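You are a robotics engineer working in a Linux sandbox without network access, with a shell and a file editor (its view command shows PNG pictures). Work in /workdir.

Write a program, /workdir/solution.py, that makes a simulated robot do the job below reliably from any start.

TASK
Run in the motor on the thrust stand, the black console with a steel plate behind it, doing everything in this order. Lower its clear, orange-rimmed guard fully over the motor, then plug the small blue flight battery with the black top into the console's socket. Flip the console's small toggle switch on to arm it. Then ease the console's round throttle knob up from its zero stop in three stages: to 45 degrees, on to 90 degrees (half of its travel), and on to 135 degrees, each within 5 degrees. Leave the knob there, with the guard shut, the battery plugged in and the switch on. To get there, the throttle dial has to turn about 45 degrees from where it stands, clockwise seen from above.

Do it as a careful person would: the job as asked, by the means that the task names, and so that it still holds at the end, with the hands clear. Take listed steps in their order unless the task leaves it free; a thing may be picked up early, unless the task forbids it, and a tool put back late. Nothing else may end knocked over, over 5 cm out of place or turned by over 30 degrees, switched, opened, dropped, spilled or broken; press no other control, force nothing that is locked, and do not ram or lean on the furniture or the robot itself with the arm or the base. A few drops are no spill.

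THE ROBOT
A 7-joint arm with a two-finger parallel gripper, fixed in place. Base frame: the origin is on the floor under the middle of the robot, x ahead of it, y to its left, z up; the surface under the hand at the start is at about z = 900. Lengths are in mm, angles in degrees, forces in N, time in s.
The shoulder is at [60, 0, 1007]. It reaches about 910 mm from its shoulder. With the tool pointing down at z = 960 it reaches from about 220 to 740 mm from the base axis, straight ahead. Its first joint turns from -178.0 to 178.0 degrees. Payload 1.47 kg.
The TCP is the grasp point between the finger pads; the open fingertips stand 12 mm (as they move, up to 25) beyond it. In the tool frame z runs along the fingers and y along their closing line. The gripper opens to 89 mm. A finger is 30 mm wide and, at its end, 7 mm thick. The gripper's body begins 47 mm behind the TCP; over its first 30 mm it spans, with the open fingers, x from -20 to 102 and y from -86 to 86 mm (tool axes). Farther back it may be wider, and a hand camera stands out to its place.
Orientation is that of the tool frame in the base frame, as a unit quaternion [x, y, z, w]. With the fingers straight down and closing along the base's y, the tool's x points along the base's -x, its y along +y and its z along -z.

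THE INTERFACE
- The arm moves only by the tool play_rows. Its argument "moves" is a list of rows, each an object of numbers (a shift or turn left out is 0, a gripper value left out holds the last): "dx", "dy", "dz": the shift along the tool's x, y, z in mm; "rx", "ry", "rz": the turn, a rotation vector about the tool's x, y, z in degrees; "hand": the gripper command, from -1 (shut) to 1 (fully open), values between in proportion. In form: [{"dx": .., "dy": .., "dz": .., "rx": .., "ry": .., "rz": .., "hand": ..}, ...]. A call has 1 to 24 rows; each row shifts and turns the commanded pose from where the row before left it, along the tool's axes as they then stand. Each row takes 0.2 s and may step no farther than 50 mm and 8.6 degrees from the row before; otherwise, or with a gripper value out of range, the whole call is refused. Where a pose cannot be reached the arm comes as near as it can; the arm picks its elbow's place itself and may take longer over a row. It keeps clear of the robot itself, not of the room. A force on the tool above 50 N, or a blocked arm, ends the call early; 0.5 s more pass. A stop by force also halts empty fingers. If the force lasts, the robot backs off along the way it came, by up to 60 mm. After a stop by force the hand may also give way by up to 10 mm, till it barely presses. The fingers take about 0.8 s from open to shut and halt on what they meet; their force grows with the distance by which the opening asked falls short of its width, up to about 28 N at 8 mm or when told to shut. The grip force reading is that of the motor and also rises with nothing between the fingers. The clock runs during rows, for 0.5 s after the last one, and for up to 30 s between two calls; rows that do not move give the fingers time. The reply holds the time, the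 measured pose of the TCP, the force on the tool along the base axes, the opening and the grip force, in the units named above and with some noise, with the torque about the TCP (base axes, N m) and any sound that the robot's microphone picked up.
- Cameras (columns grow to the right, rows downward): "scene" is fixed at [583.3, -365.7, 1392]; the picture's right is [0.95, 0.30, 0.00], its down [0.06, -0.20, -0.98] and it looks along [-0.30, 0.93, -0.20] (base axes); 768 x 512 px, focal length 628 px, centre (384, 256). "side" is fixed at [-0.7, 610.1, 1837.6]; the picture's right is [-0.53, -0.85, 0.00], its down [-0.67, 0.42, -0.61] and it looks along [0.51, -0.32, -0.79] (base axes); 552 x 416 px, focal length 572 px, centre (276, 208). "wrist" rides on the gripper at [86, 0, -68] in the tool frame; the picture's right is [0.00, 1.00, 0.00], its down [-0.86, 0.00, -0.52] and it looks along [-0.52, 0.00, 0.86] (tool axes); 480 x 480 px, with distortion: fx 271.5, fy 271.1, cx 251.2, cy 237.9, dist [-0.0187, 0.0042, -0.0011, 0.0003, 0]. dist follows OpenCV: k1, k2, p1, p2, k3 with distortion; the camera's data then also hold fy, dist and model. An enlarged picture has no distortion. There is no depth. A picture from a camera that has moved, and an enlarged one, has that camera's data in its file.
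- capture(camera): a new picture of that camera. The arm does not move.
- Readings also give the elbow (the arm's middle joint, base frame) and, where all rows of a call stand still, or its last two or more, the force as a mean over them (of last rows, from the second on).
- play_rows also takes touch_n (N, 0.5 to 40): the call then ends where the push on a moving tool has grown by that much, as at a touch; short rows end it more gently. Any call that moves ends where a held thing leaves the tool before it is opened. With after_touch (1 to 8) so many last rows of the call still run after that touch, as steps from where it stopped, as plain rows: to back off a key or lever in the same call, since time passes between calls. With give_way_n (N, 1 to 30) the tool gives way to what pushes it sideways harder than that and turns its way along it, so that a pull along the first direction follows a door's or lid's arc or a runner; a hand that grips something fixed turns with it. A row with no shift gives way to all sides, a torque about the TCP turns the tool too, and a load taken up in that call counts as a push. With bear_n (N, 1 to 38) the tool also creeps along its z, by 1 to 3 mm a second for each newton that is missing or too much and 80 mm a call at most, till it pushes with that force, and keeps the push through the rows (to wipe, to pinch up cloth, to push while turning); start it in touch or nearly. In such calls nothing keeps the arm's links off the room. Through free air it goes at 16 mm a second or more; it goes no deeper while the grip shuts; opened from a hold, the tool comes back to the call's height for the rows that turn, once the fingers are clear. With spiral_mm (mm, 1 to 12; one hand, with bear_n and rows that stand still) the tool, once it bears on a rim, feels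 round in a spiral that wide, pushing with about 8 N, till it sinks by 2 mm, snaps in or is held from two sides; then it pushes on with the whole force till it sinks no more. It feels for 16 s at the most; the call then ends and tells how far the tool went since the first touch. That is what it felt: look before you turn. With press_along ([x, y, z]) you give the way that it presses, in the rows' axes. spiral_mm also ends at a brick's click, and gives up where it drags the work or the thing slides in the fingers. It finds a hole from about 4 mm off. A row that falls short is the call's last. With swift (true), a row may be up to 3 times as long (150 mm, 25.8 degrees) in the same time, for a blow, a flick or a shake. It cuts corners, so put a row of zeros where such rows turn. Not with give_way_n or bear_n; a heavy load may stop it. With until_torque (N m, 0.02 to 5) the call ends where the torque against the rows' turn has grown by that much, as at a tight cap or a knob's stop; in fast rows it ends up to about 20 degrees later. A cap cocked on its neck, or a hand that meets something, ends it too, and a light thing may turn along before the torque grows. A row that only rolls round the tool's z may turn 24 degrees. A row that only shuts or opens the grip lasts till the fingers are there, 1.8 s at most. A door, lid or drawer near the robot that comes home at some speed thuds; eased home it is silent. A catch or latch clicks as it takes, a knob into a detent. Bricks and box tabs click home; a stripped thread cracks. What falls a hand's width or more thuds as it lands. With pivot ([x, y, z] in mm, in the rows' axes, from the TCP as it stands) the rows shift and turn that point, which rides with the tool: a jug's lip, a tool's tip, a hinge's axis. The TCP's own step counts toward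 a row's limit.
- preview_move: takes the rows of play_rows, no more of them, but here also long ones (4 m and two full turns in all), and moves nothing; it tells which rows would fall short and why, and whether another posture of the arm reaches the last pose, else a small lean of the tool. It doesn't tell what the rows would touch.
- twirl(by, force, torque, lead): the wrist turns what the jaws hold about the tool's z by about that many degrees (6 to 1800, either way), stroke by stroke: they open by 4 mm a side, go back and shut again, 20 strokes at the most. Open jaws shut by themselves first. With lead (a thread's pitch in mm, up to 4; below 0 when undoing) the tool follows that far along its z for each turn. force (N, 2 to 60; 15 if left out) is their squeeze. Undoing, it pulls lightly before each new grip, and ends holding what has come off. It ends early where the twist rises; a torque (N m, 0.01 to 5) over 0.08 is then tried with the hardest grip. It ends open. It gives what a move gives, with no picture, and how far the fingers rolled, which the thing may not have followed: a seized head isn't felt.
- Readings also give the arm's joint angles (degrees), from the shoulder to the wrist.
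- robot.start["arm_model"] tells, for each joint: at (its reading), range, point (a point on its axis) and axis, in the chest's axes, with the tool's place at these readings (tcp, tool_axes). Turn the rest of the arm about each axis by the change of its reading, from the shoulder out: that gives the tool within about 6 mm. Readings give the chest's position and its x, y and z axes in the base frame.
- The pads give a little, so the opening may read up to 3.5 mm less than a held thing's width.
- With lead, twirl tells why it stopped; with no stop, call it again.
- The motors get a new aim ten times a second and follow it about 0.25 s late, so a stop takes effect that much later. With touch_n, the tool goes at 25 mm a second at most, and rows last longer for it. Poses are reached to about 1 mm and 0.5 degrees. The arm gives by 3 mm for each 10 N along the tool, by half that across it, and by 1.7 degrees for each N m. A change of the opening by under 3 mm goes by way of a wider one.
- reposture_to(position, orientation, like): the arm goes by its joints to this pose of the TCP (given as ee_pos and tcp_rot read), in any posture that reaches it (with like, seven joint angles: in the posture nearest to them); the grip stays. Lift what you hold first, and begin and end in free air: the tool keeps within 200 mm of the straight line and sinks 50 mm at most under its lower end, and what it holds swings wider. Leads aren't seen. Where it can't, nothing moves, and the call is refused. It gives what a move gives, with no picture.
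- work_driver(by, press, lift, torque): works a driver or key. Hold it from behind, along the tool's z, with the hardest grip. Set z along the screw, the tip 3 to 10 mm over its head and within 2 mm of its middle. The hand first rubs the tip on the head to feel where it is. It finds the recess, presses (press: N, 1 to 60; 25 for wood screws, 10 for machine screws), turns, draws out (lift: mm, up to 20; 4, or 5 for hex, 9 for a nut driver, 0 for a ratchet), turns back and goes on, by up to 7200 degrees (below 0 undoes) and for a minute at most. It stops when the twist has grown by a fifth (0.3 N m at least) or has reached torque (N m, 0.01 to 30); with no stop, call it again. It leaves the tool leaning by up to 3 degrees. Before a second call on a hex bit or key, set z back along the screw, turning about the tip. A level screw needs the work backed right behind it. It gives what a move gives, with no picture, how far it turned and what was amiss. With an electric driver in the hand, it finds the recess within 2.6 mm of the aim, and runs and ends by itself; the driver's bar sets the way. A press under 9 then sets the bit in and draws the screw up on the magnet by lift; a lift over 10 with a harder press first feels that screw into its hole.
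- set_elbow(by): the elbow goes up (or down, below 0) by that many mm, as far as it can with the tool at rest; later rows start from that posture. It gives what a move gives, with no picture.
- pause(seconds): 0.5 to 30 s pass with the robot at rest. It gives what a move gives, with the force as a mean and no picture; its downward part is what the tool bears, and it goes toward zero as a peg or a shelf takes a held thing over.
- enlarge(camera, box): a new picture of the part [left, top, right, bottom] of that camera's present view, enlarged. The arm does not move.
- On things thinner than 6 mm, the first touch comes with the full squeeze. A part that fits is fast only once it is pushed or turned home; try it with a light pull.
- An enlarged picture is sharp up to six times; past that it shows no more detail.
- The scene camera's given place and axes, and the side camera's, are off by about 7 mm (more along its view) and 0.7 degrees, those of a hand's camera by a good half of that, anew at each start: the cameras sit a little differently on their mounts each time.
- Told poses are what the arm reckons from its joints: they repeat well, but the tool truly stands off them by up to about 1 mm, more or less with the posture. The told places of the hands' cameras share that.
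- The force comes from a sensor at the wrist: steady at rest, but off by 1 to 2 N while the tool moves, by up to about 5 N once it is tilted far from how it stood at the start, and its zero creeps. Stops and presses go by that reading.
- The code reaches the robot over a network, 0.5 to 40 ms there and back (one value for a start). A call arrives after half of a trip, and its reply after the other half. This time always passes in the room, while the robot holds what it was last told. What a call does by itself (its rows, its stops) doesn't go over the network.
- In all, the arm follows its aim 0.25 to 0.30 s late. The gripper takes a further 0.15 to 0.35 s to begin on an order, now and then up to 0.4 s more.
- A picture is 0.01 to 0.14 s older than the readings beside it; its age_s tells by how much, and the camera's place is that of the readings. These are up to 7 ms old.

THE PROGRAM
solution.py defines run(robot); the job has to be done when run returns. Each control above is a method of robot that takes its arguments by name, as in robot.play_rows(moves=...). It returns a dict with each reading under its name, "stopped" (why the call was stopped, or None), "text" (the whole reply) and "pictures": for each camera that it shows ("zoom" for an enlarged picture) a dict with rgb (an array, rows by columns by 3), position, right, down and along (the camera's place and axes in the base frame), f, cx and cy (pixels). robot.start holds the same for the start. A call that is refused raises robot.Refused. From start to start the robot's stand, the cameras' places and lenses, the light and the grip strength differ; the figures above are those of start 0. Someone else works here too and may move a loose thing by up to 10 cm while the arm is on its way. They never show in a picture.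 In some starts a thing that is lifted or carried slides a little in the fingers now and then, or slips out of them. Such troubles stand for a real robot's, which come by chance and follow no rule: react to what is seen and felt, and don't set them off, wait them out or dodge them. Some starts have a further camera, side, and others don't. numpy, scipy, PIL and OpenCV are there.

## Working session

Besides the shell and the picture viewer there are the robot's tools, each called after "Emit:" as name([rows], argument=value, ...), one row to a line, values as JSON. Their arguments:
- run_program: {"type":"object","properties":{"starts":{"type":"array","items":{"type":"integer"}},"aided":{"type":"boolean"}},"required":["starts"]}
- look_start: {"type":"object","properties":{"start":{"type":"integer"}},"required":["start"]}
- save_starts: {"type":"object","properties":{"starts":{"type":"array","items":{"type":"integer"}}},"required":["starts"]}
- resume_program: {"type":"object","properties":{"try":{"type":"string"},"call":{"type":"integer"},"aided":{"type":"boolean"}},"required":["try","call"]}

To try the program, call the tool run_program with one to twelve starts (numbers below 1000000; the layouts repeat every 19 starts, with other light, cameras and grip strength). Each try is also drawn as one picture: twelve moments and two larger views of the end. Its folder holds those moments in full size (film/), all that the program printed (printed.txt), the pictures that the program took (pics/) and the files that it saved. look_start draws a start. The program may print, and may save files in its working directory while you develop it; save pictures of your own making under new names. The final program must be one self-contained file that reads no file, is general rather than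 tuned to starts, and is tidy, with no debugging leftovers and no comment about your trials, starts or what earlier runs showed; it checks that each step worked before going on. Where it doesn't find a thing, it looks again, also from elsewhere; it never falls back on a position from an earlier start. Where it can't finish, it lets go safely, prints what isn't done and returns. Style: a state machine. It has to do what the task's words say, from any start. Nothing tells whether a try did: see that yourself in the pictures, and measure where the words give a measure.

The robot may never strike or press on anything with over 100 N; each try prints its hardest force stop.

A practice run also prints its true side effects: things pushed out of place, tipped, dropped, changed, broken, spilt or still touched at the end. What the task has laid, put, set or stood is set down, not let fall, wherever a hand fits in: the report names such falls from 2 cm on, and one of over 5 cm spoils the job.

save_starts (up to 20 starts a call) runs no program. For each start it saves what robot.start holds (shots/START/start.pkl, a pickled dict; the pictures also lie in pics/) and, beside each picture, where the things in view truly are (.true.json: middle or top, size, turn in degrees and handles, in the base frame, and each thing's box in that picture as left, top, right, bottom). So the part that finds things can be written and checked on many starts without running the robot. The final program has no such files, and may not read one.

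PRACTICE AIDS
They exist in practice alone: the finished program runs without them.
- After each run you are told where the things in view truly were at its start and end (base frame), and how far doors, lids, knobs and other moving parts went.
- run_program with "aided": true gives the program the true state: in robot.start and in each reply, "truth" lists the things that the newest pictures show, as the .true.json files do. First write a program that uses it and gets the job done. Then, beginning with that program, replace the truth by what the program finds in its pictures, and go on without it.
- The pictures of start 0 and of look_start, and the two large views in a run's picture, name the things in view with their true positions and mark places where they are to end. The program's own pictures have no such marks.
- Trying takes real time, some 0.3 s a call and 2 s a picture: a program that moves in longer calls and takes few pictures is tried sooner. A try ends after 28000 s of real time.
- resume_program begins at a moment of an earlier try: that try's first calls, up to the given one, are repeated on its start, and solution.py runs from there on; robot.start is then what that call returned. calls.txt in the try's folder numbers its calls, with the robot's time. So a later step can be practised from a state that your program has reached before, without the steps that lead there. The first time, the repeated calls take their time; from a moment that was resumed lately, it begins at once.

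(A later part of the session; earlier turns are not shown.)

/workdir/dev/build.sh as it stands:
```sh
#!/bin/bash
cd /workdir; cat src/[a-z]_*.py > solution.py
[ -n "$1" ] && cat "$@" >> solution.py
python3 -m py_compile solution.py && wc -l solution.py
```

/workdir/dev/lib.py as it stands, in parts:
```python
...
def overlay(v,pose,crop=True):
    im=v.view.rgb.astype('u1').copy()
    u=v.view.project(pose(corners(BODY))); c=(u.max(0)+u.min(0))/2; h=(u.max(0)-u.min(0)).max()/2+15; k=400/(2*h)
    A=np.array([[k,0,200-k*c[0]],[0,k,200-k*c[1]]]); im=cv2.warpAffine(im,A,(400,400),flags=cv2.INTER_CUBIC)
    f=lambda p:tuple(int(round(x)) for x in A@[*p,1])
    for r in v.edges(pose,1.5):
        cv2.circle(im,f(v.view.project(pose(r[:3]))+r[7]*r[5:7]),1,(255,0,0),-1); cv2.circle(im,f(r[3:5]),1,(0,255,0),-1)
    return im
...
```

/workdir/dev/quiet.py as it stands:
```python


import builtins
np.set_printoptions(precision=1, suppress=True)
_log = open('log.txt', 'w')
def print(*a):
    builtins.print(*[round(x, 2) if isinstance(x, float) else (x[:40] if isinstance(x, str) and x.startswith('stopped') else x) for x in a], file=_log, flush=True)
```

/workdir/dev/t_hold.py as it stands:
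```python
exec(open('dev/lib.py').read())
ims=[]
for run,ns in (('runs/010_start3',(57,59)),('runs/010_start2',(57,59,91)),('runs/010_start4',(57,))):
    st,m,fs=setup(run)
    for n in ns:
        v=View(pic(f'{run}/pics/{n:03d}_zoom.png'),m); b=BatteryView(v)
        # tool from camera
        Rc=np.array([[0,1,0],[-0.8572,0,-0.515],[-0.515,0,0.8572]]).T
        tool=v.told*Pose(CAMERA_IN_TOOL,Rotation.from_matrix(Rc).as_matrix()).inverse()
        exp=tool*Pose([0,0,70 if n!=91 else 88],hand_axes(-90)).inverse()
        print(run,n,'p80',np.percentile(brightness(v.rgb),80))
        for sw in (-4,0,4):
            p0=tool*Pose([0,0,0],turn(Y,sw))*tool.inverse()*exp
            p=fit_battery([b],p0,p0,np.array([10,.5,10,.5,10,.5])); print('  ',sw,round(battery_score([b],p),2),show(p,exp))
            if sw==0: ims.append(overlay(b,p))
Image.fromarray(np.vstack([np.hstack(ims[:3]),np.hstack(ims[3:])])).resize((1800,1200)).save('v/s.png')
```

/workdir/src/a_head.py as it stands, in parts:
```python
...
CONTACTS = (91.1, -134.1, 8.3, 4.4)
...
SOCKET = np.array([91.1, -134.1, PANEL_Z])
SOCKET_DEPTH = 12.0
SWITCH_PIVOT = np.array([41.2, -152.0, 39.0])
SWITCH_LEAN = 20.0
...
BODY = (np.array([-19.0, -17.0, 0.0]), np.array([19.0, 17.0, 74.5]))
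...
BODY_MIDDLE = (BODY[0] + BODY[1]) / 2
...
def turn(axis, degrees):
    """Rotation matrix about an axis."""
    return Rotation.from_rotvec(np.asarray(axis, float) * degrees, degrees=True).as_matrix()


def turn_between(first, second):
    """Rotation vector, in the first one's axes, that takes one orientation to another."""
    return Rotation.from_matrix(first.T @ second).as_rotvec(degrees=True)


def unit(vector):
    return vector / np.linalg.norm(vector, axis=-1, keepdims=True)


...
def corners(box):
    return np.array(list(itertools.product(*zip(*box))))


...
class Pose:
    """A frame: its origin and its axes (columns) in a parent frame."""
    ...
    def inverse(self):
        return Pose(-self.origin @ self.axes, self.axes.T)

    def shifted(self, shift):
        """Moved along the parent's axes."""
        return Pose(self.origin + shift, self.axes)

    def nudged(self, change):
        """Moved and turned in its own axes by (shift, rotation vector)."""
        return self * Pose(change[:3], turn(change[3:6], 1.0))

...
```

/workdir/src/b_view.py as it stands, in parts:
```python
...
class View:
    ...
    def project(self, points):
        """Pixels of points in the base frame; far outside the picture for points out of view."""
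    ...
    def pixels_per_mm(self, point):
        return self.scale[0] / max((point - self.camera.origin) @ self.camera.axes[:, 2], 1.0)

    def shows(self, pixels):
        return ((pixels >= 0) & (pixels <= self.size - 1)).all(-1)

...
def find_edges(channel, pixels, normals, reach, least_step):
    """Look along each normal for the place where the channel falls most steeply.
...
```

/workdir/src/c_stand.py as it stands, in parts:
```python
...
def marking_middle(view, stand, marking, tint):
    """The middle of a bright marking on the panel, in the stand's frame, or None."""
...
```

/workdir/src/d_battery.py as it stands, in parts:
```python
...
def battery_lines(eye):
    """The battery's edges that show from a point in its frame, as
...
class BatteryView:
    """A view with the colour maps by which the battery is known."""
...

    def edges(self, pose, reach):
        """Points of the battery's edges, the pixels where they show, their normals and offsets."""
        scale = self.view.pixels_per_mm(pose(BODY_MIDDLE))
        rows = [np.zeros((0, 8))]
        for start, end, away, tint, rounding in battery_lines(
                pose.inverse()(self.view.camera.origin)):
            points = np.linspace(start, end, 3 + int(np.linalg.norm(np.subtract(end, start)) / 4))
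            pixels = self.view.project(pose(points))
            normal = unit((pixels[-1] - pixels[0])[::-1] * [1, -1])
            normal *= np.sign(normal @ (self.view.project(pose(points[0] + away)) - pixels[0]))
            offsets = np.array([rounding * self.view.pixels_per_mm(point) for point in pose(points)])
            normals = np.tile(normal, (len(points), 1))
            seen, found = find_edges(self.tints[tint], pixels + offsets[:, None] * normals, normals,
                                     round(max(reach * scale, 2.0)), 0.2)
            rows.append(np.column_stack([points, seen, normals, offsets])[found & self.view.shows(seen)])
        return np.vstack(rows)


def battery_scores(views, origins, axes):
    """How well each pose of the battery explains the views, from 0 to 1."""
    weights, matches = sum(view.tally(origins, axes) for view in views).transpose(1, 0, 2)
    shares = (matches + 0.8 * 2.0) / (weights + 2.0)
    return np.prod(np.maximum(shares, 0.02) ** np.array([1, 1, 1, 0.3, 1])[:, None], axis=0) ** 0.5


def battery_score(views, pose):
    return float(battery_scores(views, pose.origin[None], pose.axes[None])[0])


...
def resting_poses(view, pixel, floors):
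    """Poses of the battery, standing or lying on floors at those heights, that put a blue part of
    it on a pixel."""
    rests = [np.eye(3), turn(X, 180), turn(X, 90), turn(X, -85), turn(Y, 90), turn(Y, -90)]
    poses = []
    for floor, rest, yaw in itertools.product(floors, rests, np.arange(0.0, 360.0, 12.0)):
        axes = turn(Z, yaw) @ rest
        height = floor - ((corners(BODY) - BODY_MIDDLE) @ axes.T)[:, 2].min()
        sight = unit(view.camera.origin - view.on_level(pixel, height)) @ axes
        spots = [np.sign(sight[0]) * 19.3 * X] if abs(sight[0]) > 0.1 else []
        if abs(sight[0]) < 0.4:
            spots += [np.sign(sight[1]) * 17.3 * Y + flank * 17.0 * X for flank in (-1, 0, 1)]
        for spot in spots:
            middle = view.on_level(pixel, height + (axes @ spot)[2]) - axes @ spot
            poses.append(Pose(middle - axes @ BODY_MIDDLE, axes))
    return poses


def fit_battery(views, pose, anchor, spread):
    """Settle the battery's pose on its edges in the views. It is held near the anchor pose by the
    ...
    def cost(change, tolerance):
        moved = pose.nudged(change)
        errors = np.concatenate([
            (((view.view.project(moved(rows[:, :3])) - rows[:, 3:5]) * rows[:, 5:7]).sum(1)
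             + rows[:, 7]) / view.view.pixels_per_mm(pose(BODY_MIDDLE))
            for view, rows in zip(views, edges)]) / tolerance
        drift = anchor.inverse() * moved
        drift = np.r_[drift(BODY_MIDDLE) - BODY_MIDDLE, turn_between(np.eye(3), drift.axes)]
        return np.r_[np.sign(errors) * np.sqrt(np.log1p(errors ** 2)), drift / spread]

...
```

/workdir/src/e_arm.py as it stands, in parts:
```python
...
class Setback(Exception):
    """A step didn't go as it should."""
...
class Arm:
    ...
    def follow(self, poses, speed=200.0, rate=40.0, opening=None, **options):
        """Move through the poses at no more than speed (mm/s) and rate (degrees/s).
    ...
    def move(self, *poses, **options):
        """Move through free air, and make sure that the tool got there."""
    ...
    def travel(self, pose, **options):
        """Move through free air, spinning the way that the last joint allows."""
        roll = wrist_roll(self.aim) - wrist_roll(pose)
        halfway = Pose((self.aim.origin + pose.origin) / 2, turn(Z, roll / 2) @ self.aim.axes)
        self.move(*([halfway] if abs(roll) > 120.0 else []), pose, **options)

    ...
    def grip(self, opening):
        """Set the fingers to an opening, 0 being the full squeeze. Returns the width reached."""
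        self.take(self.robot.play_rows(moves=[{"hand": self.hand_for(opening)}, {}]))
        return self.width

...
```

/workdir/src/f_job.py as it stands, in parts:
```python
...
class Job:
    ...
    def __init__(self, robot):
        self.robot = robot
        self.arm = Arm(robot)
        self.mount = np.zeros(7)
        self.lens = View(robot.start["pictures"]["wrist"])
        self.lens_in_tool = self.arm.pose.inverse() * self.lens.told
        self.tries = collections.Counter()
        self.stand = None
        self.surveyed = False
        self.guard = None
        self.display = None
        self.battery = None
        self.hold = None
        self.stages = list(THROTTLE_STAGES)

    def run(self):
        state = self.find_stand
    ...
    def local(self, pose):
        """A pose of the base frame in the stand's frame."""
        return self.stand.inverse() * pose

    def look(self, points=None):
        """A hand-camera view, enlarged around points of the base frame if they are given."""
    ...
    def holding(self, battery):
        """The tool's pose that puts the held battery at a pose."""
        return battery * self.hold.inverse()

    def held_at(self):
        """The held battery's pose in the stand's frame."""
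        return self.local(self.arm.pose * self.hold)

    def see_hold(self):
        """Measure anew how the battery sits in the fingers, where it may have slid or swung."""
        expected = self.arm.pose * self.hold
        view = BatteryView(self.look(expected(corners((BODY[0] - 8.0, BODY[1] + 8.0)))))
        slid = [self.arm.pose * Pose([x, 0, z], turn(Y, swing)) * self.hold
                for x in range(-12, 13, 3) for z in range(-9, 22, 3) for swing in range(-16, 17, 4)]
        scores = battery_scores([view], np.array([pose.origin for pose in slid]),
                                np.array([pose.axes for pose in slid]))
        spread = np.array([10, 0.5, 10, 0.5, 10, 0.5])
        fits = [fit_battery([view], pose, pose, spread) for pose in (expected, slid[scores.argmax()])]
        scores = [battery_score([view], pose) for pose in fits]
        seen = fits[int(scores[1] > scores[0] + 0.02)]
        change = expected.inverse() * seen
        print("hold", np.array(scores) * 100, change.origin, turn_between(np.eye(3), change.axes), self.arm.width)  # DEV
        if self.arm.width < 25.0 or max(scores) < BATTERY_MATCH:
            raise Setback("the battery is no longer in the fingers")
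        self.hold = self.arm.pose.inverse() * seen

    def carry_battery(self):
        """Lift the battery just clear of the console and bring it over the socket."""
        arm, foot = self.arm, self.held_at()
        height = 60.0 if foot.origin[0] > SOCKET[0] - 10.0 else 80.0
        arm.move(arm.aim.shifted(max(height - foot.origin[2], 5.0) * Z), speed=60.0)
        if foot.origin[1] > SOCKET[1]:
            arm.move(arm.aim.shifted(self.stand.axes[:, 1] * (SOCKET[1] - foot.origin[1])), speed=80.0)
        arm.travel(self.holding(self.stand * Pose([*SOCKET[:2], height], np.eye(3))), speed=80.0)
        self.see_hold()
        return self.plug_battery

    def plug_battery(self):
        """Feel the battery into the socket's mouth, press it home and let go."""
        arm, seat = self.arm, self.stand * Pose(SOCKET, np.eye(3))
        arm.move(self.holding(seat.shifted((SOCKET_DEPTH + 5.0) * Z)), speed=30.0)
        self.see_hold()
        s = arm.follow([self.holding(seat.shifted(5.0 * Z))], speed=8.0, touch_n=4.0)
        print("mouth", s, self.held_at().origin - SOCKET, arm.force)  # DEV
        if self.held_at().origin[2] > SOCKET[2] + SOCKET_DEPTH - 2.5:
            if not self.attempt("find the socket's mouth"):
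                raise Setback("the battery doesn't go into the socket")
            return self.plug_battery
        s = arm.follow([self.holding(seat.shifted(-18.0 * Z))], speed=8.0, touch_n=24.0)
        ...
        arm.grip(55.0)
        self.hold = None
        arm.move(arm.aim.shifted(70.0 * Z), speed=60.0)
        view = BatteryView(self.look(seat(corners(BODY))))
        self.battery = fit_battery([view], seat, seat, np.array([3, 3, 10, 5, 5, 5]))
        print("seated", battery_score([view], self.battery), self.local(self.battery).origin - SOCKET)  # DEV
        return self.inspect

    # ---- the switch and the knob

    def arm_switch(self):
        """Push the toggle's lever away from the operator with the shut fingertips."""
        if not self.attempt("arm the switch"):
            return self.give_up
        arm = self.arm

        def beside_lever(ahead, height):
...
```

View /workdir/v/s.png

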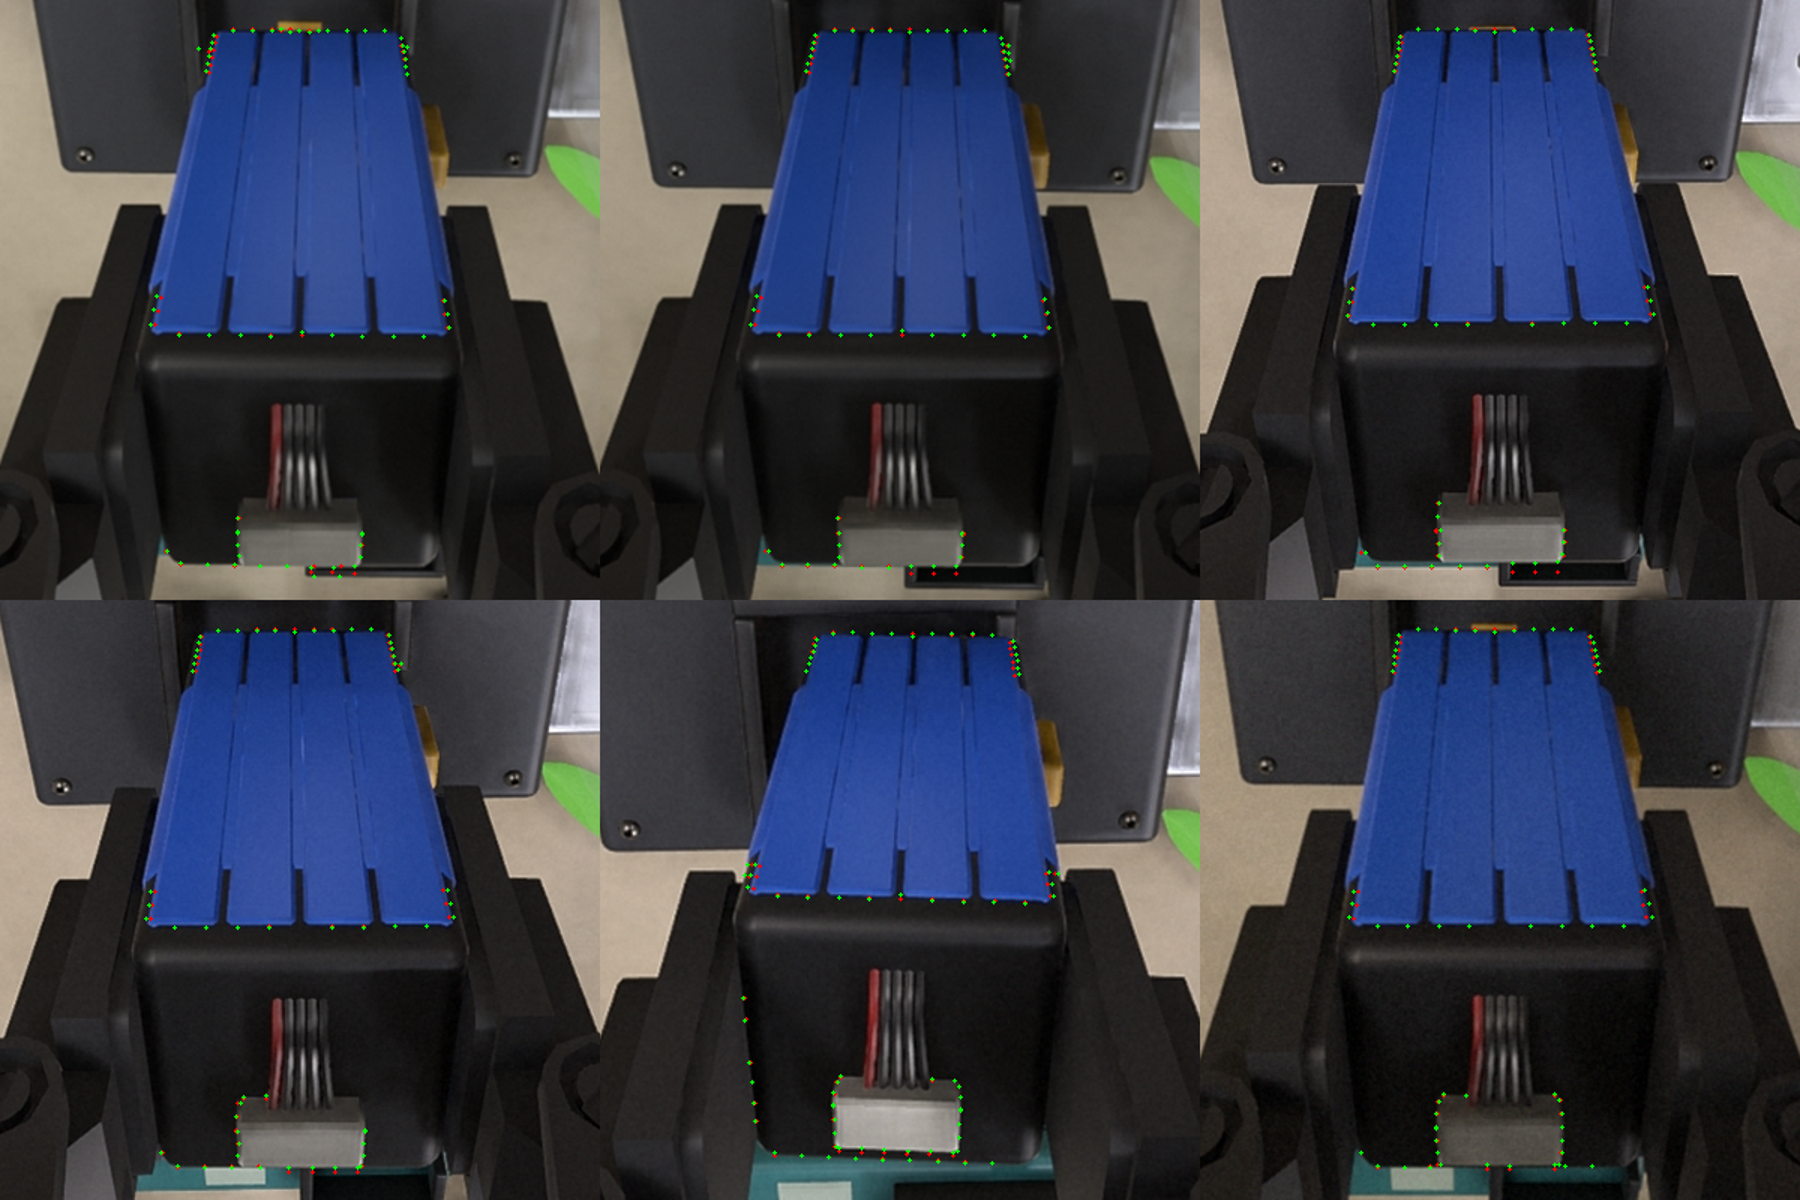

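```bash
cd /workdir && python3 - <<'EOF'
p='/workdir/src/f_job.py'
s=open(p).read()
a=s.index('    def see_hold(self):'); b=s.index('    # ---- the switch and the knob')
new='''    def see_hold(self):
        """Measure anew how the battery sits in the fingers, where it may have slid or swung.
        Returns the view."""
        expected = self.arm.pose * self.hold
        view = BatteryView(self.look(expected(corners((BODY[0] - 20.0, BODY[1] + 5.0)))))
        slid = [self.arm.pose * Pose([x, 0, z], turn(Y, swing)) * self.hold
                for x in range(-12, 13, 3) for z in range(-12, 22, 3) for swing in range(-16, 17, 4)]
        scores = battery_scores([view], np.array([pose.origin for pose in slid]),
                                np.array([pose.axes for pose in slid]))
        fits = [fit_battery([view], pose, pose, np.array([10, 0.5, 10, 0.5, 10, 0.5]))
                for pose in (expected, *(slid[k] for k in np.argsort(-scores)[:3]))]
        matches = np.array([view.outline_match(pose) for pose in fits])
        seen = fits[np.argmax(matches > matches.max() - 0.1)]
        change = expected.inverse() * seen
        print("hold", matches * 100, battery_score([view], seen), change.origin, turn_between(np.eye(3), change.axes), self.arm.width, self.arm.reply["gripper_force"])  # DEV
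        if self.arm.width < 25.0 or matches.max() < 0.4:
            raise Setback("the battery is no longer in the fingers")
        self.hold = self.arm.pose.inverse() * seen
        return view.view

    def carry_battery(self):
        """Lift the battery just clear of the console and bring it to the socket. There one picture
        shows both its foot and the contacts, so that the camera's errors cancel."""
        arm, foot = self.arm, self.held_at()
        height = 60.0 if foot.origin[0] > SOCKET[0] - 10.0 else 80.0
        arm.move(arm.aim.shifted(max(height - foot.origin[2], 5.0) * Z), speed=60.0)
        if foot.origin[1] > SOCKET[1]:
            arm.move(arm.aim.shifted(self.stand.axes[:, 1] * (SOCKET[1] - foot.origin[1])), speed=80.0)
        over = self.holding(self.stand * Pose([*SOCKET[:2], height], np.eye(3)))
        arm.travel(over.nudged([-24.0, 0, 0, 0, 0, 0]), speed=80.0)
        contacts = marking_middle(self.see_hold(), self.stand, CONTACTS, yellowness)
        print("contacts", contacts - SOCKET if contacts is not None else None)  # DEV
        sighted = contacts is not None and np.linalg.norm(contacts - SOCKET) < 4.0
        self.socket = contacts if sighted else SOCKET
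        self.probes = list(SOCKET_PROBES)
        arm.move(over, speed=50.0)
        return self.enter_socket

    def enter_socket(self):
        """Lower the battery until it is felt to bear on the contacts. On the rim it stops higher,
        beside the contacts it sinks lower; then it is tried a little to the side."""
        if not self.probes:
            raise Setback("the battery doesn't meet the socket's contacts")
        arm, clear = self.arm, SOCKET_DEPTH + 6.0
        arm.move(arm.aim.shifted((SOCKET[2] + clear - self.held_at().origin[2]) * Z), speed=30.0)
        self.see_hold()
        over = self.stand * Pose(self.socket + [*self.probes.pop(0), clear], np.eye(3))
        arm.move(self.holding(over), speed=30.0)
        for _ in range(3):
            miss = over.origin - (arm.pose * self.hold).origin
            print("  miss", miss)  # DEV
            if np.linalg.norm(miss[:2]) > 0.25:
                arm.move(arm.aim.shifted(miss), speed=30.0)
        s = arm.follow([arm.aim.shifted(-(clear + 2.0) * Z)], speed=8.0, touch_n=13.0)
        print("mouth", s, self.held_at().origin - self.socket, arm.force)  # DEV
        height = self.held_at().origin[2] - SOCKET[2]
        if ON_CONTACTS[0] < height < ON_CONTACTS[1]:
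            return self.push_battery
        arm.follow([arm.pose.shifted(2.0 * Z)], speed=30.0)
        return self.enter_socket

    def push_battery(self):
        """Press the battery home, and let go once it is seen to be down in the socket."""
        arm = self.arm
        s = arm.follow([arm.pose.shifted(-22.0 * Z)], speed=8.0, touch_n=20.0)
        print("push", s, self.held_at().origin - self.socket, arm.force, arm.heard, arm.width)  # DEV
        arm.follow([arm.pose], speed=30.0)
        self.see_hold()
        print("relaxed", self.held_at().origin - self.socket, self.held_at().origin - SOCKET, arm.force)  # DEV
        if self.held_at().origin[2] - SOCKET[2] > ON_CONTACTS[1]:
            return self.enter_socket
        arm.grip(55.0)
        self.hold = None
        arm.move(arm.aim.shifted(70.0 * Z), speed=60.0)
        seat = self.stand * Pose(self.socket, np.eye(3))
        view = BatteryView(self.look(seat(corners(BODY))))
        self.battery = fit_battery([view], seat, seat, np.array([3, 3, 10, 5, 5, 5]))
        print("seated", battery_score([view], self.battery), self.local(self.battery).origin - self.socket)  # DEV
        return self.inspect

'''
s=s[:a]+new+s[b:]
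s=s.replace("        self.hold = None\n        self.stages","        self.hold = None\n        self.socket = SOCKET\n        self.probes = []\n        self.stages")
open(p,'w').write(s)

p='/workdir/src/a_head.py'
s=open(p).read()
s=s.replace("SOCKET_DEPTH = 12.0\n","""SOCKET_DEPTH = 11.0
ON_CONTACTS = (2.4, 7.3)
SOCKET_PROBES = ((0, 0), (0, 0), (0, 1.3), (0, -1.3), (1.3, 0), (-1.3, 0), (1.8, 1.8), (-1.8, -1.8),
                 (1.8, -1.8), (-1.8, 1.8), (0, 3), (0, -3), (3, 0), (-3, 0))
""")
open(p,'w').write(s)

p='/workdir/src/d_battery.py'
s=open(p).read()
s=s.replace("turn(X, -85)","turn(X, -97)")
s=s.replace('''        return np.vstack(rows)
''','''        return np.vstack(rows)

    def outline_match(self, pose):
        """The share of the battery's blue edges that show just where this pose has them."""
        hits = []
        for points, pixels, normals, tint in self.lines(pose):
            if tint == "blue":
                scale = self.view.pixels_per_mm(pose(points[0]))
                seen, found = find_edges(self.tints[tint], pixels, normals, round(2 + scale), 0.2)
                hits.append(np.mean(found & (np.linalg.norm(seen - pixels, axis=1) < 0.6 * scale)))
        return float(np.mean(hits)) if hits else 0.0
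''')
a=s.index('    def edges(self, pose, reach):'); b=s.index('    def outline_match')
s=s[:a]+'''    def lines(self, pose):
        """For each edge in sight: points along it, the pixels where it should show, their outward
        normals, and the tint that is high inside."""
        eye = pose.inverse()(self.view.camera.origin)
        for start, end, away, tint, rounding in battery_lines(eye):
            points = np.linspace(start, end, 3 + int(np.linalg.norm(np.subtract(end, start)) / 4))
            pixels = self.view.project(pose(points))
            normal = unit((pixels[-1] - pixels[0])[::-1] * [1, -1])
            normal *= np.sign(normal @ (self.view.project(pose(points[0] + away)) - pixels[0]))
            offsets = [rounding * self.view.pixels_per_mm(point) for point in pose(points)]
            yield points, pixels + np.outer(offsets, normal), np.tile(normal, (len(points), 1)), tint

    def edges(self, pose, reach):
        """Rows of a point on an edge, the pixel where it was found and the edge's normal."""
        reach = round(max(reach * self.view.pixels_per_mm(pose(BODY_MIDDLE)), 2.0))
        rows = [np.zeros((0, 7))]
        for points, pixels, normals, tint in self.lines(pose):
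            seen, found = find_edges(self.tints[tint], pixels, normals, reach, 0.2)
            shown = self.view.project(pose(points)) + seen - pixels
            rows.append(np.column_stack([points, shown, normals])[found & self.view.shows(seen)])
        return np.vstack(rows)

'''+s[b:]
s=s.replace('''            (((view.view.project(moved(rows[:, :3])) - rows[:, 3:5]) * rows[:, 5:7]).sum(1)
             + rows[:, 7]) / view.view.pixels_per_mm(pose(BODY_MIDDLE))''','''            ((view.view.project(moved(rows[:, :3])) - rows[:, 3:5]) * rows[:, 5:]).sum(1)
            / view.view.pixels_per_mm(pose(BODY_MIDDLE))''')
open(p,'w').write(s)
p='/workdir/dev/lib.py'
s=open(p).read()
s=s.replace("+r[7]*r[5:7]","")
open(p,'w').write(s)
EOF
sed -i 's/print(.  .,sw,round(battery_score(\[b\],p),2),/print("  ",sw,round(battery_score([b],p),2),round(b.outline_match(p),2),[round(b.outline_match(p.nudged(c)),2) for c in ([1.5,0,0,0,0,0],[0,0,3,0,0,0],[0,0,0,0,3,0])],/' dev/t_hold.py; sed -i 's/for sw in (-4,0,4)/for sw in (0,12)/' dev/t_hold.py; python3 dev/t_hold.py; dev/build.sh dev/quiet.py
```

```text
runs/010_start3 57 p80 142.33333
   0 0.81 0.79 [0.33, 0.5, 0.34] [ 0.96 -0.07 -0.85] rv [-0.14  0.67  0.1 ]
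   12 0.82 0.79 [0.29, 0.5, 0.39] [ 0.87 -0.13 -0.87] rv [-0.18  0.74  0.01]
runs/010_start3 59 p80 130.0
   0 0.79 0.92 [0.38, 0.58, 0.4] [ 0.82 -0.08 -0.61] rv [-0.15  0.61  0.24]
   12 0.58 0.31 [0.29, 0.08, 0.25] [-14.77  -0.32   0.89] rv [-0.24 10.03  0.24]
runs/010_start2 57 p80 146.66667
   0 0.71 0.9 [0.22, 0.58, 0.5] [-0.01  0.22  0.72] rv [-0.16  0.27 -0.02]
   12 0.83 0.68 [0.61, 0.73, 0.33] [-1.61  0.17 -0.3 ] rv [-0.21  1.97  0.01]
runs/010_start2 59 p80 145.66667
   0 0.84 0.9 [0.19, 0.58, 0.42] [ 0.34  0.22 -0.41] rv [-0.16  0.75 -0.09]
   12 0.84 0.73 [0.62, 0.75, 0.48] [-1.06  0.09 -0.13] rv [-0.26  1.48  0.01]
runs/010_start2 91 p80 159.33333
   0 0.85 0.69 [0.17, 0.38, 0.31] [-0.49  2.47 -1.01] rv [ 1.95  0.95 -0.77]
   12 0.8 0.44 [0.21, 0.28, 0.0] [-4.47  1.35  0.08] rv [ 1.03  3.13 -0.72]
runs/010_start4 57 p80 115.0
   0 0.79 0.81 [0.08, 0.54, 0.39] [ 0.53 -0.05 -0.81] rv [-0.14  0.96  0.19]
   12 0.67 0.31 [0.08, 0.0, 0.12] [-18.21   0.03   4.52] rv [ 0.09 10.27  0.15]
1132 solution.py
```

```bash
cd /workdir && python3 - <<'EOF'
p='/workdir/src/f_job.py'
s=open(p).read()
s=s.replace('''        fits = [fit_battery([view], pose, pose, np.array([10, 0.5, 10, 0.5, 10, 0.5]))
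                for pose in (expected, *(slid[k] for k in np.argsort(-scores)[:3]))]
        matches = np.array([view.outline_match(pose) for pose in fits])
        seen = fits[np.argmax(matches > matches.max() - 0.1)]
''','''        spread = np.array([20, 0.5, 20, 0.5, 20, 0.5])
        fits = [fit_battery([view], pose, expected, spread)
                for pose in (expected, *(slid[k] for k in np.argsort(-scores)[:3]))]
        matches = np.array([view.outline_match(pose) for pose in fits])
        seen = fit_battery([view], fits[np.argmax(matches > matches.max() - 0.1)], expected, spread)
''')
open(p,'w').write(s)
EOF
dev/build.sh dev/quiet.py
```

```text
1133 solution.py
```

Emit:
run_program(starts=[2,3,5,6,7,8])

```text
start 2: the program ran to its end; ended at 160 s after 111 calls; force stops 0; side effects: none; picture: runs/015_start2/film.png
truly, at the start (base frame, mm): propeller guard middle [652.0, -482.0, 1110.0], turned to 60.0 degrees (shut 0.0, open 100.0); thrust stand middle [593.0, -423.0, 923.0], turned -135.0 degrees; arming switch middle [453.0, -343.0, 951.0], turned to -0.0 degrees (shut 0.0, open 40.0); throttle dial middle [543.0, -253.0, 944.0], turned to 0.0 degrees (shut 0.0, open 180.0)
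truly, at the end (base frame, mm): propeller guard middle [628.0, -458.0, 985.0], turned to -0.0 degrees (shut 0.0, open 100.0); thrust stand middle [593.0, -423.0, 923.0], turned -135.0 degrees; arming switch middle [459.0, -349.0, 951.0], turned to 40.0 degrees (shut 0.0, open 40.0); throttle dial middle [543.0, -253.0, 944.0], turned to 135.7 degrees (shut 0.0, open 180.0); flight battery middle [437.0, -397.0, 976.0], turned -135.0 degrees; propeller nut middle [629.0, -459.0, 971.0], turned 24.0 degrees; small anticlockwise propeller middle [651.0, -183.0, 904.0], turned -45.0 degrees; thrust stand motor middle [629.0, -459.0, 954.0], turned to 28239.2 degrees (shut 0.0, open 360.0); cell tester button middle [274.0, -486.0, 923.0], slid to -0.0 (shut 0.0, open 2.0); ultrasonic bath start button middle [725.0, -173.0, 941.0], slid to -0.0 (shut 0.0, open 2.0)
truly, parts that move: propeller guard turns from 0 (shut) to 100 (open) degrees: 60 at the start, -0 to 60 on the way, -0 at the end; arming switch turns from 0 (shut) to 40 (open) degrees: -0 at the start, -0 to 40 on the way, 40 at the end; throttle dial turns from 0 (shut) to 180 (open) degrees: 0 at the start, 0 to 135.7 on the way, 135.7 at the end; thrust stand motor turns from 0 (shut) to 360 (open) degrees: -0 at the start, -0 to 28239.2 on the way, 28239.2 at the end; ultrasonic bath start button slides from 0 (shut) to 2 (open) mm: -0 at the start, -0 to -0 on the way, -0 at the end; cell tester button slides from 0 (shut) to 2 (open) mm: -0 at the start, -0 to -0 on the way, -0 at the end; ultrasonic bath lid turns from 0 (shut) to 100 (open) degrees: -0 at the start, -0 to -0 on the way, -0 at the end; charger mode dial turns from 0 (shut) to 120 (open) degrees: 0 at the start, 0 to 0 on the way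, 0 at the end

start 3: the program ran to its end; ended at 232 s after 179 calls; force stops 0; side effects: none; picture: runs/015_start3/film.png
truly, at the start (base frame, mm): propeller guard middle [553.0, 582.0, 1110.0], turned to 60.0 degrees (shut 0.0, open 100.0); thrust stand middle [494.0, 523.0, 923.0], turned -45.0 degrees; arming switch middle [413.0, 382.0, 951.0], turned to -0.0 degrees (shut 0.0, open 40.0); throttle dial middle [324.0, 472.0, 944.0], turned to 0.0 degrees (shut 0.0, open 180.0); flight battery middle [455.0, 243.0, 939.0], turned -45.0 degrees
truly, at the end (base frame, mm): propeller guard middle [529.0, 557.0, 985.0], turned to -0.0 degrees (shut 0.0, open 100.0); thrust stand middle [494.0, 523.0, 923.0], turned -45.0 degrees; arming switch middle [419.0, 389.0, 951.0], turned to 40.0 degrees (shut 0.0, open 40.0); throttle dial middle [324.0, 473.0, 944.0], turned to 135.0 degrees (shut 0.0, open 180.0); flight battery middle [467.0, 366.0, 975.0], turned -45.0 degrees; propeller nut middle [530.0, 559.0, 971.0], turned 119.0 degrees; small anticlockwise propeller middle [253.0, 580.0, 904.0], turned 45.0 degrees; thrust stand motor middle [530.0, 559.0, 954.0], turned to 25364.0 degrees (shut 0.0, open 360.0); cell tester button middle [556.0, 203.0, 923.0], slid to -0.0 (shut 0.0, open 2.0); ultrasonic bath start button middle [244.0, 654.0, 941.0], slid to -0.0 (shut 0.0, open 2.0)
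truly, parts that move: propeller guard turns from 0 (shut) to 100 (open) degrees: 60 at the start, -0 to 60 on the way, -0 at the end; arming switch turns from 0 (shut) to 40 (open) degrees: -0 at the start, -0 to 40 on the way, 40 at the end; throttle dial turns from 0 (shut) to 180 (open) degrees: 0 at the start, 0 to 135.1 on the way, 135 at the end; thrust stand motor turns from 0 (shut) to 360 (open) degrees: -0 at the start, -0 to 25364 on the way, 25364 at the end; cell tester button slides from 0 (shut) to 2 (open) mm: -0 at the start, -0 to -0 on the way, -0 at the end; ultrasonic bath start button slides from 0 (shut) to 2 (open) mm: -0 at the start, -0 to -0 on the way, -0 at the end; ultrasonic bath lid turns from 0 (shut) to 100 (open) degrees: -0 at the start, -0 to -0 on the way, -0 at the end; charger mode dial turns from 0 (shut) to 120 (open) degrees: 0 at the start, 0 to 0 on the way, 0 at the end

start 5: the program ran to its end; ended at 240 s after 177 calls; force stops 0; side effects: none; picture: runs/015_start5/film.png
truly, at the start (base frame, mm): propeller guard middle [652.0, -482.0, 1110.0], turned to 60.0 degrees (shut 0.0, open 100.0); thrust stand middle [593.0, -423.0, 923.0], turned -135.0 degrees; arming switch middle [453.0, -343.0, 951.0], turned to -0.0 degrees (shut 0.0, open 40.0); throttle dial middle [543.0, -253.0, 944.0], turned to 0.0 degrees (shut 0.0, open 180.0)
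truly, at the end (base frame, mm): propeller guard middle [628.0, -458.0, 985.0], turned to -0.0 degrees (shut 0.0, open 100.0); thrust stand middle [593.0, -423.0, 923.0], turned -135.0 degrees; arming switch middle [459.0, -349.0, 951.0], turned to 40.0 degrees (shut 0.0, open 40.0); throttle dial middle [543.0, -253.0, 944.0], turned to 135.2 degrees (shut 0.0, open 180.0); flight battery middle [437.0, -397.0, 976.0], turned -135.0 degrees; propeller nut middle [629.0, -459.0, 971.0], turned 55.0 degrees; small anticlockwise propeller middle [651.0, -183.0, 904.0], turned -45.0 degrees; thrust stand motor middle [629.0, -459.0, 954.0], turned to 27189.7 degrees (shut 0.0, open 360.0); cell tester button middle [274.0, -486.0, 923.0], slid to -0.0 (shut 0.0, open 2.0); ultrasonic bath start button middle [725.0, -173.0, 941.0], slid to -0.0 (shut 0.0, open 2.0)
truly, parts that move: propeller guard turns from 0 (shut) to 100 (open) degrees: 60 at the start, -0 to 60 on the way, -0 at the end; arming switch turns from 0 (shut) to 40 (open) degrees: -0 at the start, -0 to 40 on the way, 40 at the end; throttle dial turns from 0 (shut) to 180 (open) degrees: 0 at the start, 0 to 135.2 on the way, 135.2 at the end; thrust stand motor turns from 0 (shut) to 360 (open) degrees: -0 at the start, -0 to 27189.7 on the way, 27189.7 at the end; ultrasonic bath start button slides from 0 (shut) to 2 (open) mm: -0 at the start, -0 to -0 on the way, -0 at the end; cell tester button slides from 0 (shut) to 2 (open) mm: -0 at the start, -0 to -0 on the way, -0 at the end; ultrasonic bath lid turns from 0 (shut) to 100 (open) degrees: -0 at the start, -0 to -0 on the way, -0 at the end; battery tin lid turns from 0 (shut) to 105 (open) degrees: -0 at the start, -0 to -0 on the way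, -0 at the end

start 6: the program ran to its end; ended at 153 s after 109 calls; force stops 0; side effects: none; picture: runs/015_start6/film.png
truly, at the start (base frame, mm): propeller guard middle [553.0, 582.0, 1110.0], turned to 60.0 degrees (shut 0.0, open 100.0); thrust stand middle [494.0, 523.0, 923.0], turned -45.0 degrees; arming switch middle [413.0, 382.0, 951.0], turned to -0.0 degrees (shut 0.0, open 40.0); throttle dial middle [324.0, 472.0, 944.0], turned to 0.0 degrees (shut 0.0, open 180.0)
truly, at the end (base frame, mm): propeller guard middle [529.0, 557.0, 985.0], turned to -0.0 degrees (shut 0.0, open 100.0); thrust stand middle [494.0, 523.0, 923.0], turned -45.0 degrees; arming switch middle [419.0, 389.0, 951.0], turned to 40.0 degrees (shut 0.0, open 40.0); throttle dial middle [324.0, 473.0, 944.0], turned to 134.9 degrees (shut 0.0, open 180.0); flight battery middle [467.0, 366.0, 976.0], turned -45.0 degrees; propeller nut middle [530.0, 559.0, 971.0], turned 127.0 degrees; small anticlockwise propeller middle [253.0, 580.0, 904.0], turned 45.0 degrees; thrust stand motor middle [530.0, 559.0, 954.0], turned to 26451.9 degrees (shut 0.0, open 360.0); cell tester button middle [556.0, 203.0, 923.0], slid to -0.0 (shut 0.0, open 2.0)
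truly, parts that move: propeller guard turns from 0 (shut) to 100 (open) degrees: 60 at the start, -0 to 60 on the way, -0 at the end; arming switch turns from 0 (shut) to 40 (open) degrees: -0 at the start, -0 to 40 on the way, 40 at the end; throttle dial turns from 0 (shut) to 180 (open) degrees: 0 at the start, 0 to 134.9 on the way, 134.9 at the end; thrust stand motor turns from 0 (shut) to 360 (open) degrees: -0 at the start, -0 to 26451.9 on the way, 26451.9 at the end; ultrasonic bath start button slides from 0 (shut) to 2 (open) mm: -0 at the start, -0 to -0 on the way, -0 at the end; cell tester button slides from 0 (shut) to 2 (open) mm: -0 at the start, -0 to -0 on the way, -0 at the end; ultrasonic bath lid turns from 0 (shut) to 100 (open) degrees: -0 at the start, -0 to -0 on the way, -0 at the end; battery tin lid turns from 0 (shut) to 105 (open) degrees: -0 at the start, -0 to -0 on the way, -0 at the end

start 7: the program ran to its end; ended at 159 s after 113 calls; force stops 0; side effects: none; picture: runs/015_start7/film.png
truly, at the start (base frame, mm): propeller guard middle [687.0, -518.0, 1110.0], turned to 60.0 degrees (shut 0.0, open 100.0); thrust stand middle [629.0, -459.0, 923.0], turned -135.0 degrees; arming switch middle [488.0, -378.0, 951.0], turned to -0.0 degrees (shut 0.0, open 40.0); throttle dial middle [578.0, -288.0, 944.0], turned to 0.0 degrees (shut 0.0, open 180.0)
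truly, at the end (base frame, mm): propeller guard middle [663.0, -494.0, 985.0], turned to -0.0 degrees (shut 0.0, open 100.0); thrust stand middle [629.0, -459.0, 923.0], turned -135.0 degrees; arming switch middle [495.0, -384.0, 951.0], turned to 40.0 degrees (shut 0.0, open 40.0); throttle dial middle [579.0, -288.0, 944.0], turned to 135.6 degrees (shut 0.0, open 180.0); flight battery middle [472.0, -433.0, 975.0], turned -135.0 degrees; propeller nut middle [665.0, -495.0, 971.0], turned -161.0 degrees; small anticlockwise propeller middle [686.0, -218.0, 904.0], turned -45.0 degrees; thrust stand motor middle [665.0, -495.0, 954.0], turned to 26613.9 degrees (shut 0.0, open 360.0); cell tester button middle [309.0, -521.0, 923.0], slid to -0.0 (shut 0.0, open 2.0); ultrasonic bath start button middle [760.0, -208.0, 941.0], slid to -0.0 (shut 0.0, open 2.0)
truly, parts that move: propeller guard turns from 0 (shut) to 100 (open) degrees: 60 at the start, -0 to 60 on the way, -0 at the end; arming switch turns from 0 (shut) to 40 (open) degrees: -0 at the start, -0 to 40 on the way, 40 at the end; throttle dial turns from 0 (shut) to 180 (open) degrees: 0 at the start, 0 to 135.6 on the way, 135.6 at the end; thrust stand motor turns from 0 (shut) to 360 (open) degrees: -0 at the start, -0 to 26613.9 on the way, 26613.9 at the end; ultrasonic bath start button slides from 0 (shut) to 2 (open) mm: -0 at the start, -0 to -0 on the way, -0 at the end; cell tester button slides from 0 (shut) to 2 (open) mm: -0 at the start, -0 to -0 on the way, -0 at the end; ultrasonic bath lid turns from 0 (shut) to 100 (open) degrees: -0 at the start, -0 to -0 on the way, -0 at the end; charger mode dial turns from 0 (shut) to 120 (open) degrees: 0 at the start, 0 to 0 on the way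, 0 at the end

start 8: the program ran to its end; ended at 146 s after 106 calls; force stops 0; side effects: none; picture: runs/015_start8/film.png
truly, at the start (base frame, mm): propeller guard middle [652.0, -482.0, 1110.0], turned to 60.0 degrees (shut 0.0, open 100.0); thrust stand middle [593.0, -423.0, 923.0], turned -135.0 degrees; arming switch middle [453.0, -343.0, 951.0], turned to -0.0 degrees (shut 0.0, open 40.0); throttle dial middle [543.0, -253.0, 944.0], turned to 0.0 degrees (shut 0.0, open 180.0)
truly, at the end (base frame, mm): propeller guard middle [628.0, -458.0, 985.0], turned to -0.0 degrees (shut 0.0, open 100.0); thrust stand middle [593.0, -423.0, 923.0], turned -135.0 degrees; arming switch middle [459.0, -349.0, 951.0], turned to 40.0 degrees (shut 0.0, open 40.0); throttle dial middle [543.0, -253.0, 944.0], turned to 134.9 degrees (shut 0.0, open 180.0); flight battery middle [437.0, -397.0, 975.0], turned -135.0 degrees; propeller nut middle [629.0, -459.0, 971.0], turned -122.0 degrees; small anticlockwise propeller middle [651.0, -183.0, 904.0], turned -45.0 degrees; thrust stand motor middle [629.0, -459.0, 954.0], turned to 25213.0 degrees (shut 0.0, open 360.0); cell tester button middle [274.0, -486.0, 923.0], slid to -0.0 (shut 0.0, open 2.0)
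truly, parts that move: propeller guard turns from 0 (shut) to 100 (open) degrees: 60 at the start, -0 to 60 on the way, -0 at the end; arming switch turns from 0 (shut) to 40 (open) degrees: -0 at the start, -0 to 40 on the way, 40 at the end; throttle dial turns from 0 (shut) to 180 (open) degrees: 0 at the start, 0 to 134.9 on the way, 134.9 at the end; thrust stand motor turns from 0 (shut) to 360 (open) degrees: -0 at the start, -0 to 25213 on the way, 25213 at the end; ultrasonic bath start button slides from 0 (shut) to 2 (open) mm: -0 at the start, -0 to -0 on the way, -0 at the end; cell tester button slides from 0 (shut) to 2 (open) mm: -0 at the start, -0 to -0 on the way, -0 at the end; ultrasonic bath lid turns from 0 (shut) to 100 (open) degrees: -0 at the start, -0 to -0 on the way, -0 at the end; charger mode dial turns from 0 (shut) to 120 (open) degrees: 0 at the start, 0 to 0 on the way, 0 at the end
```

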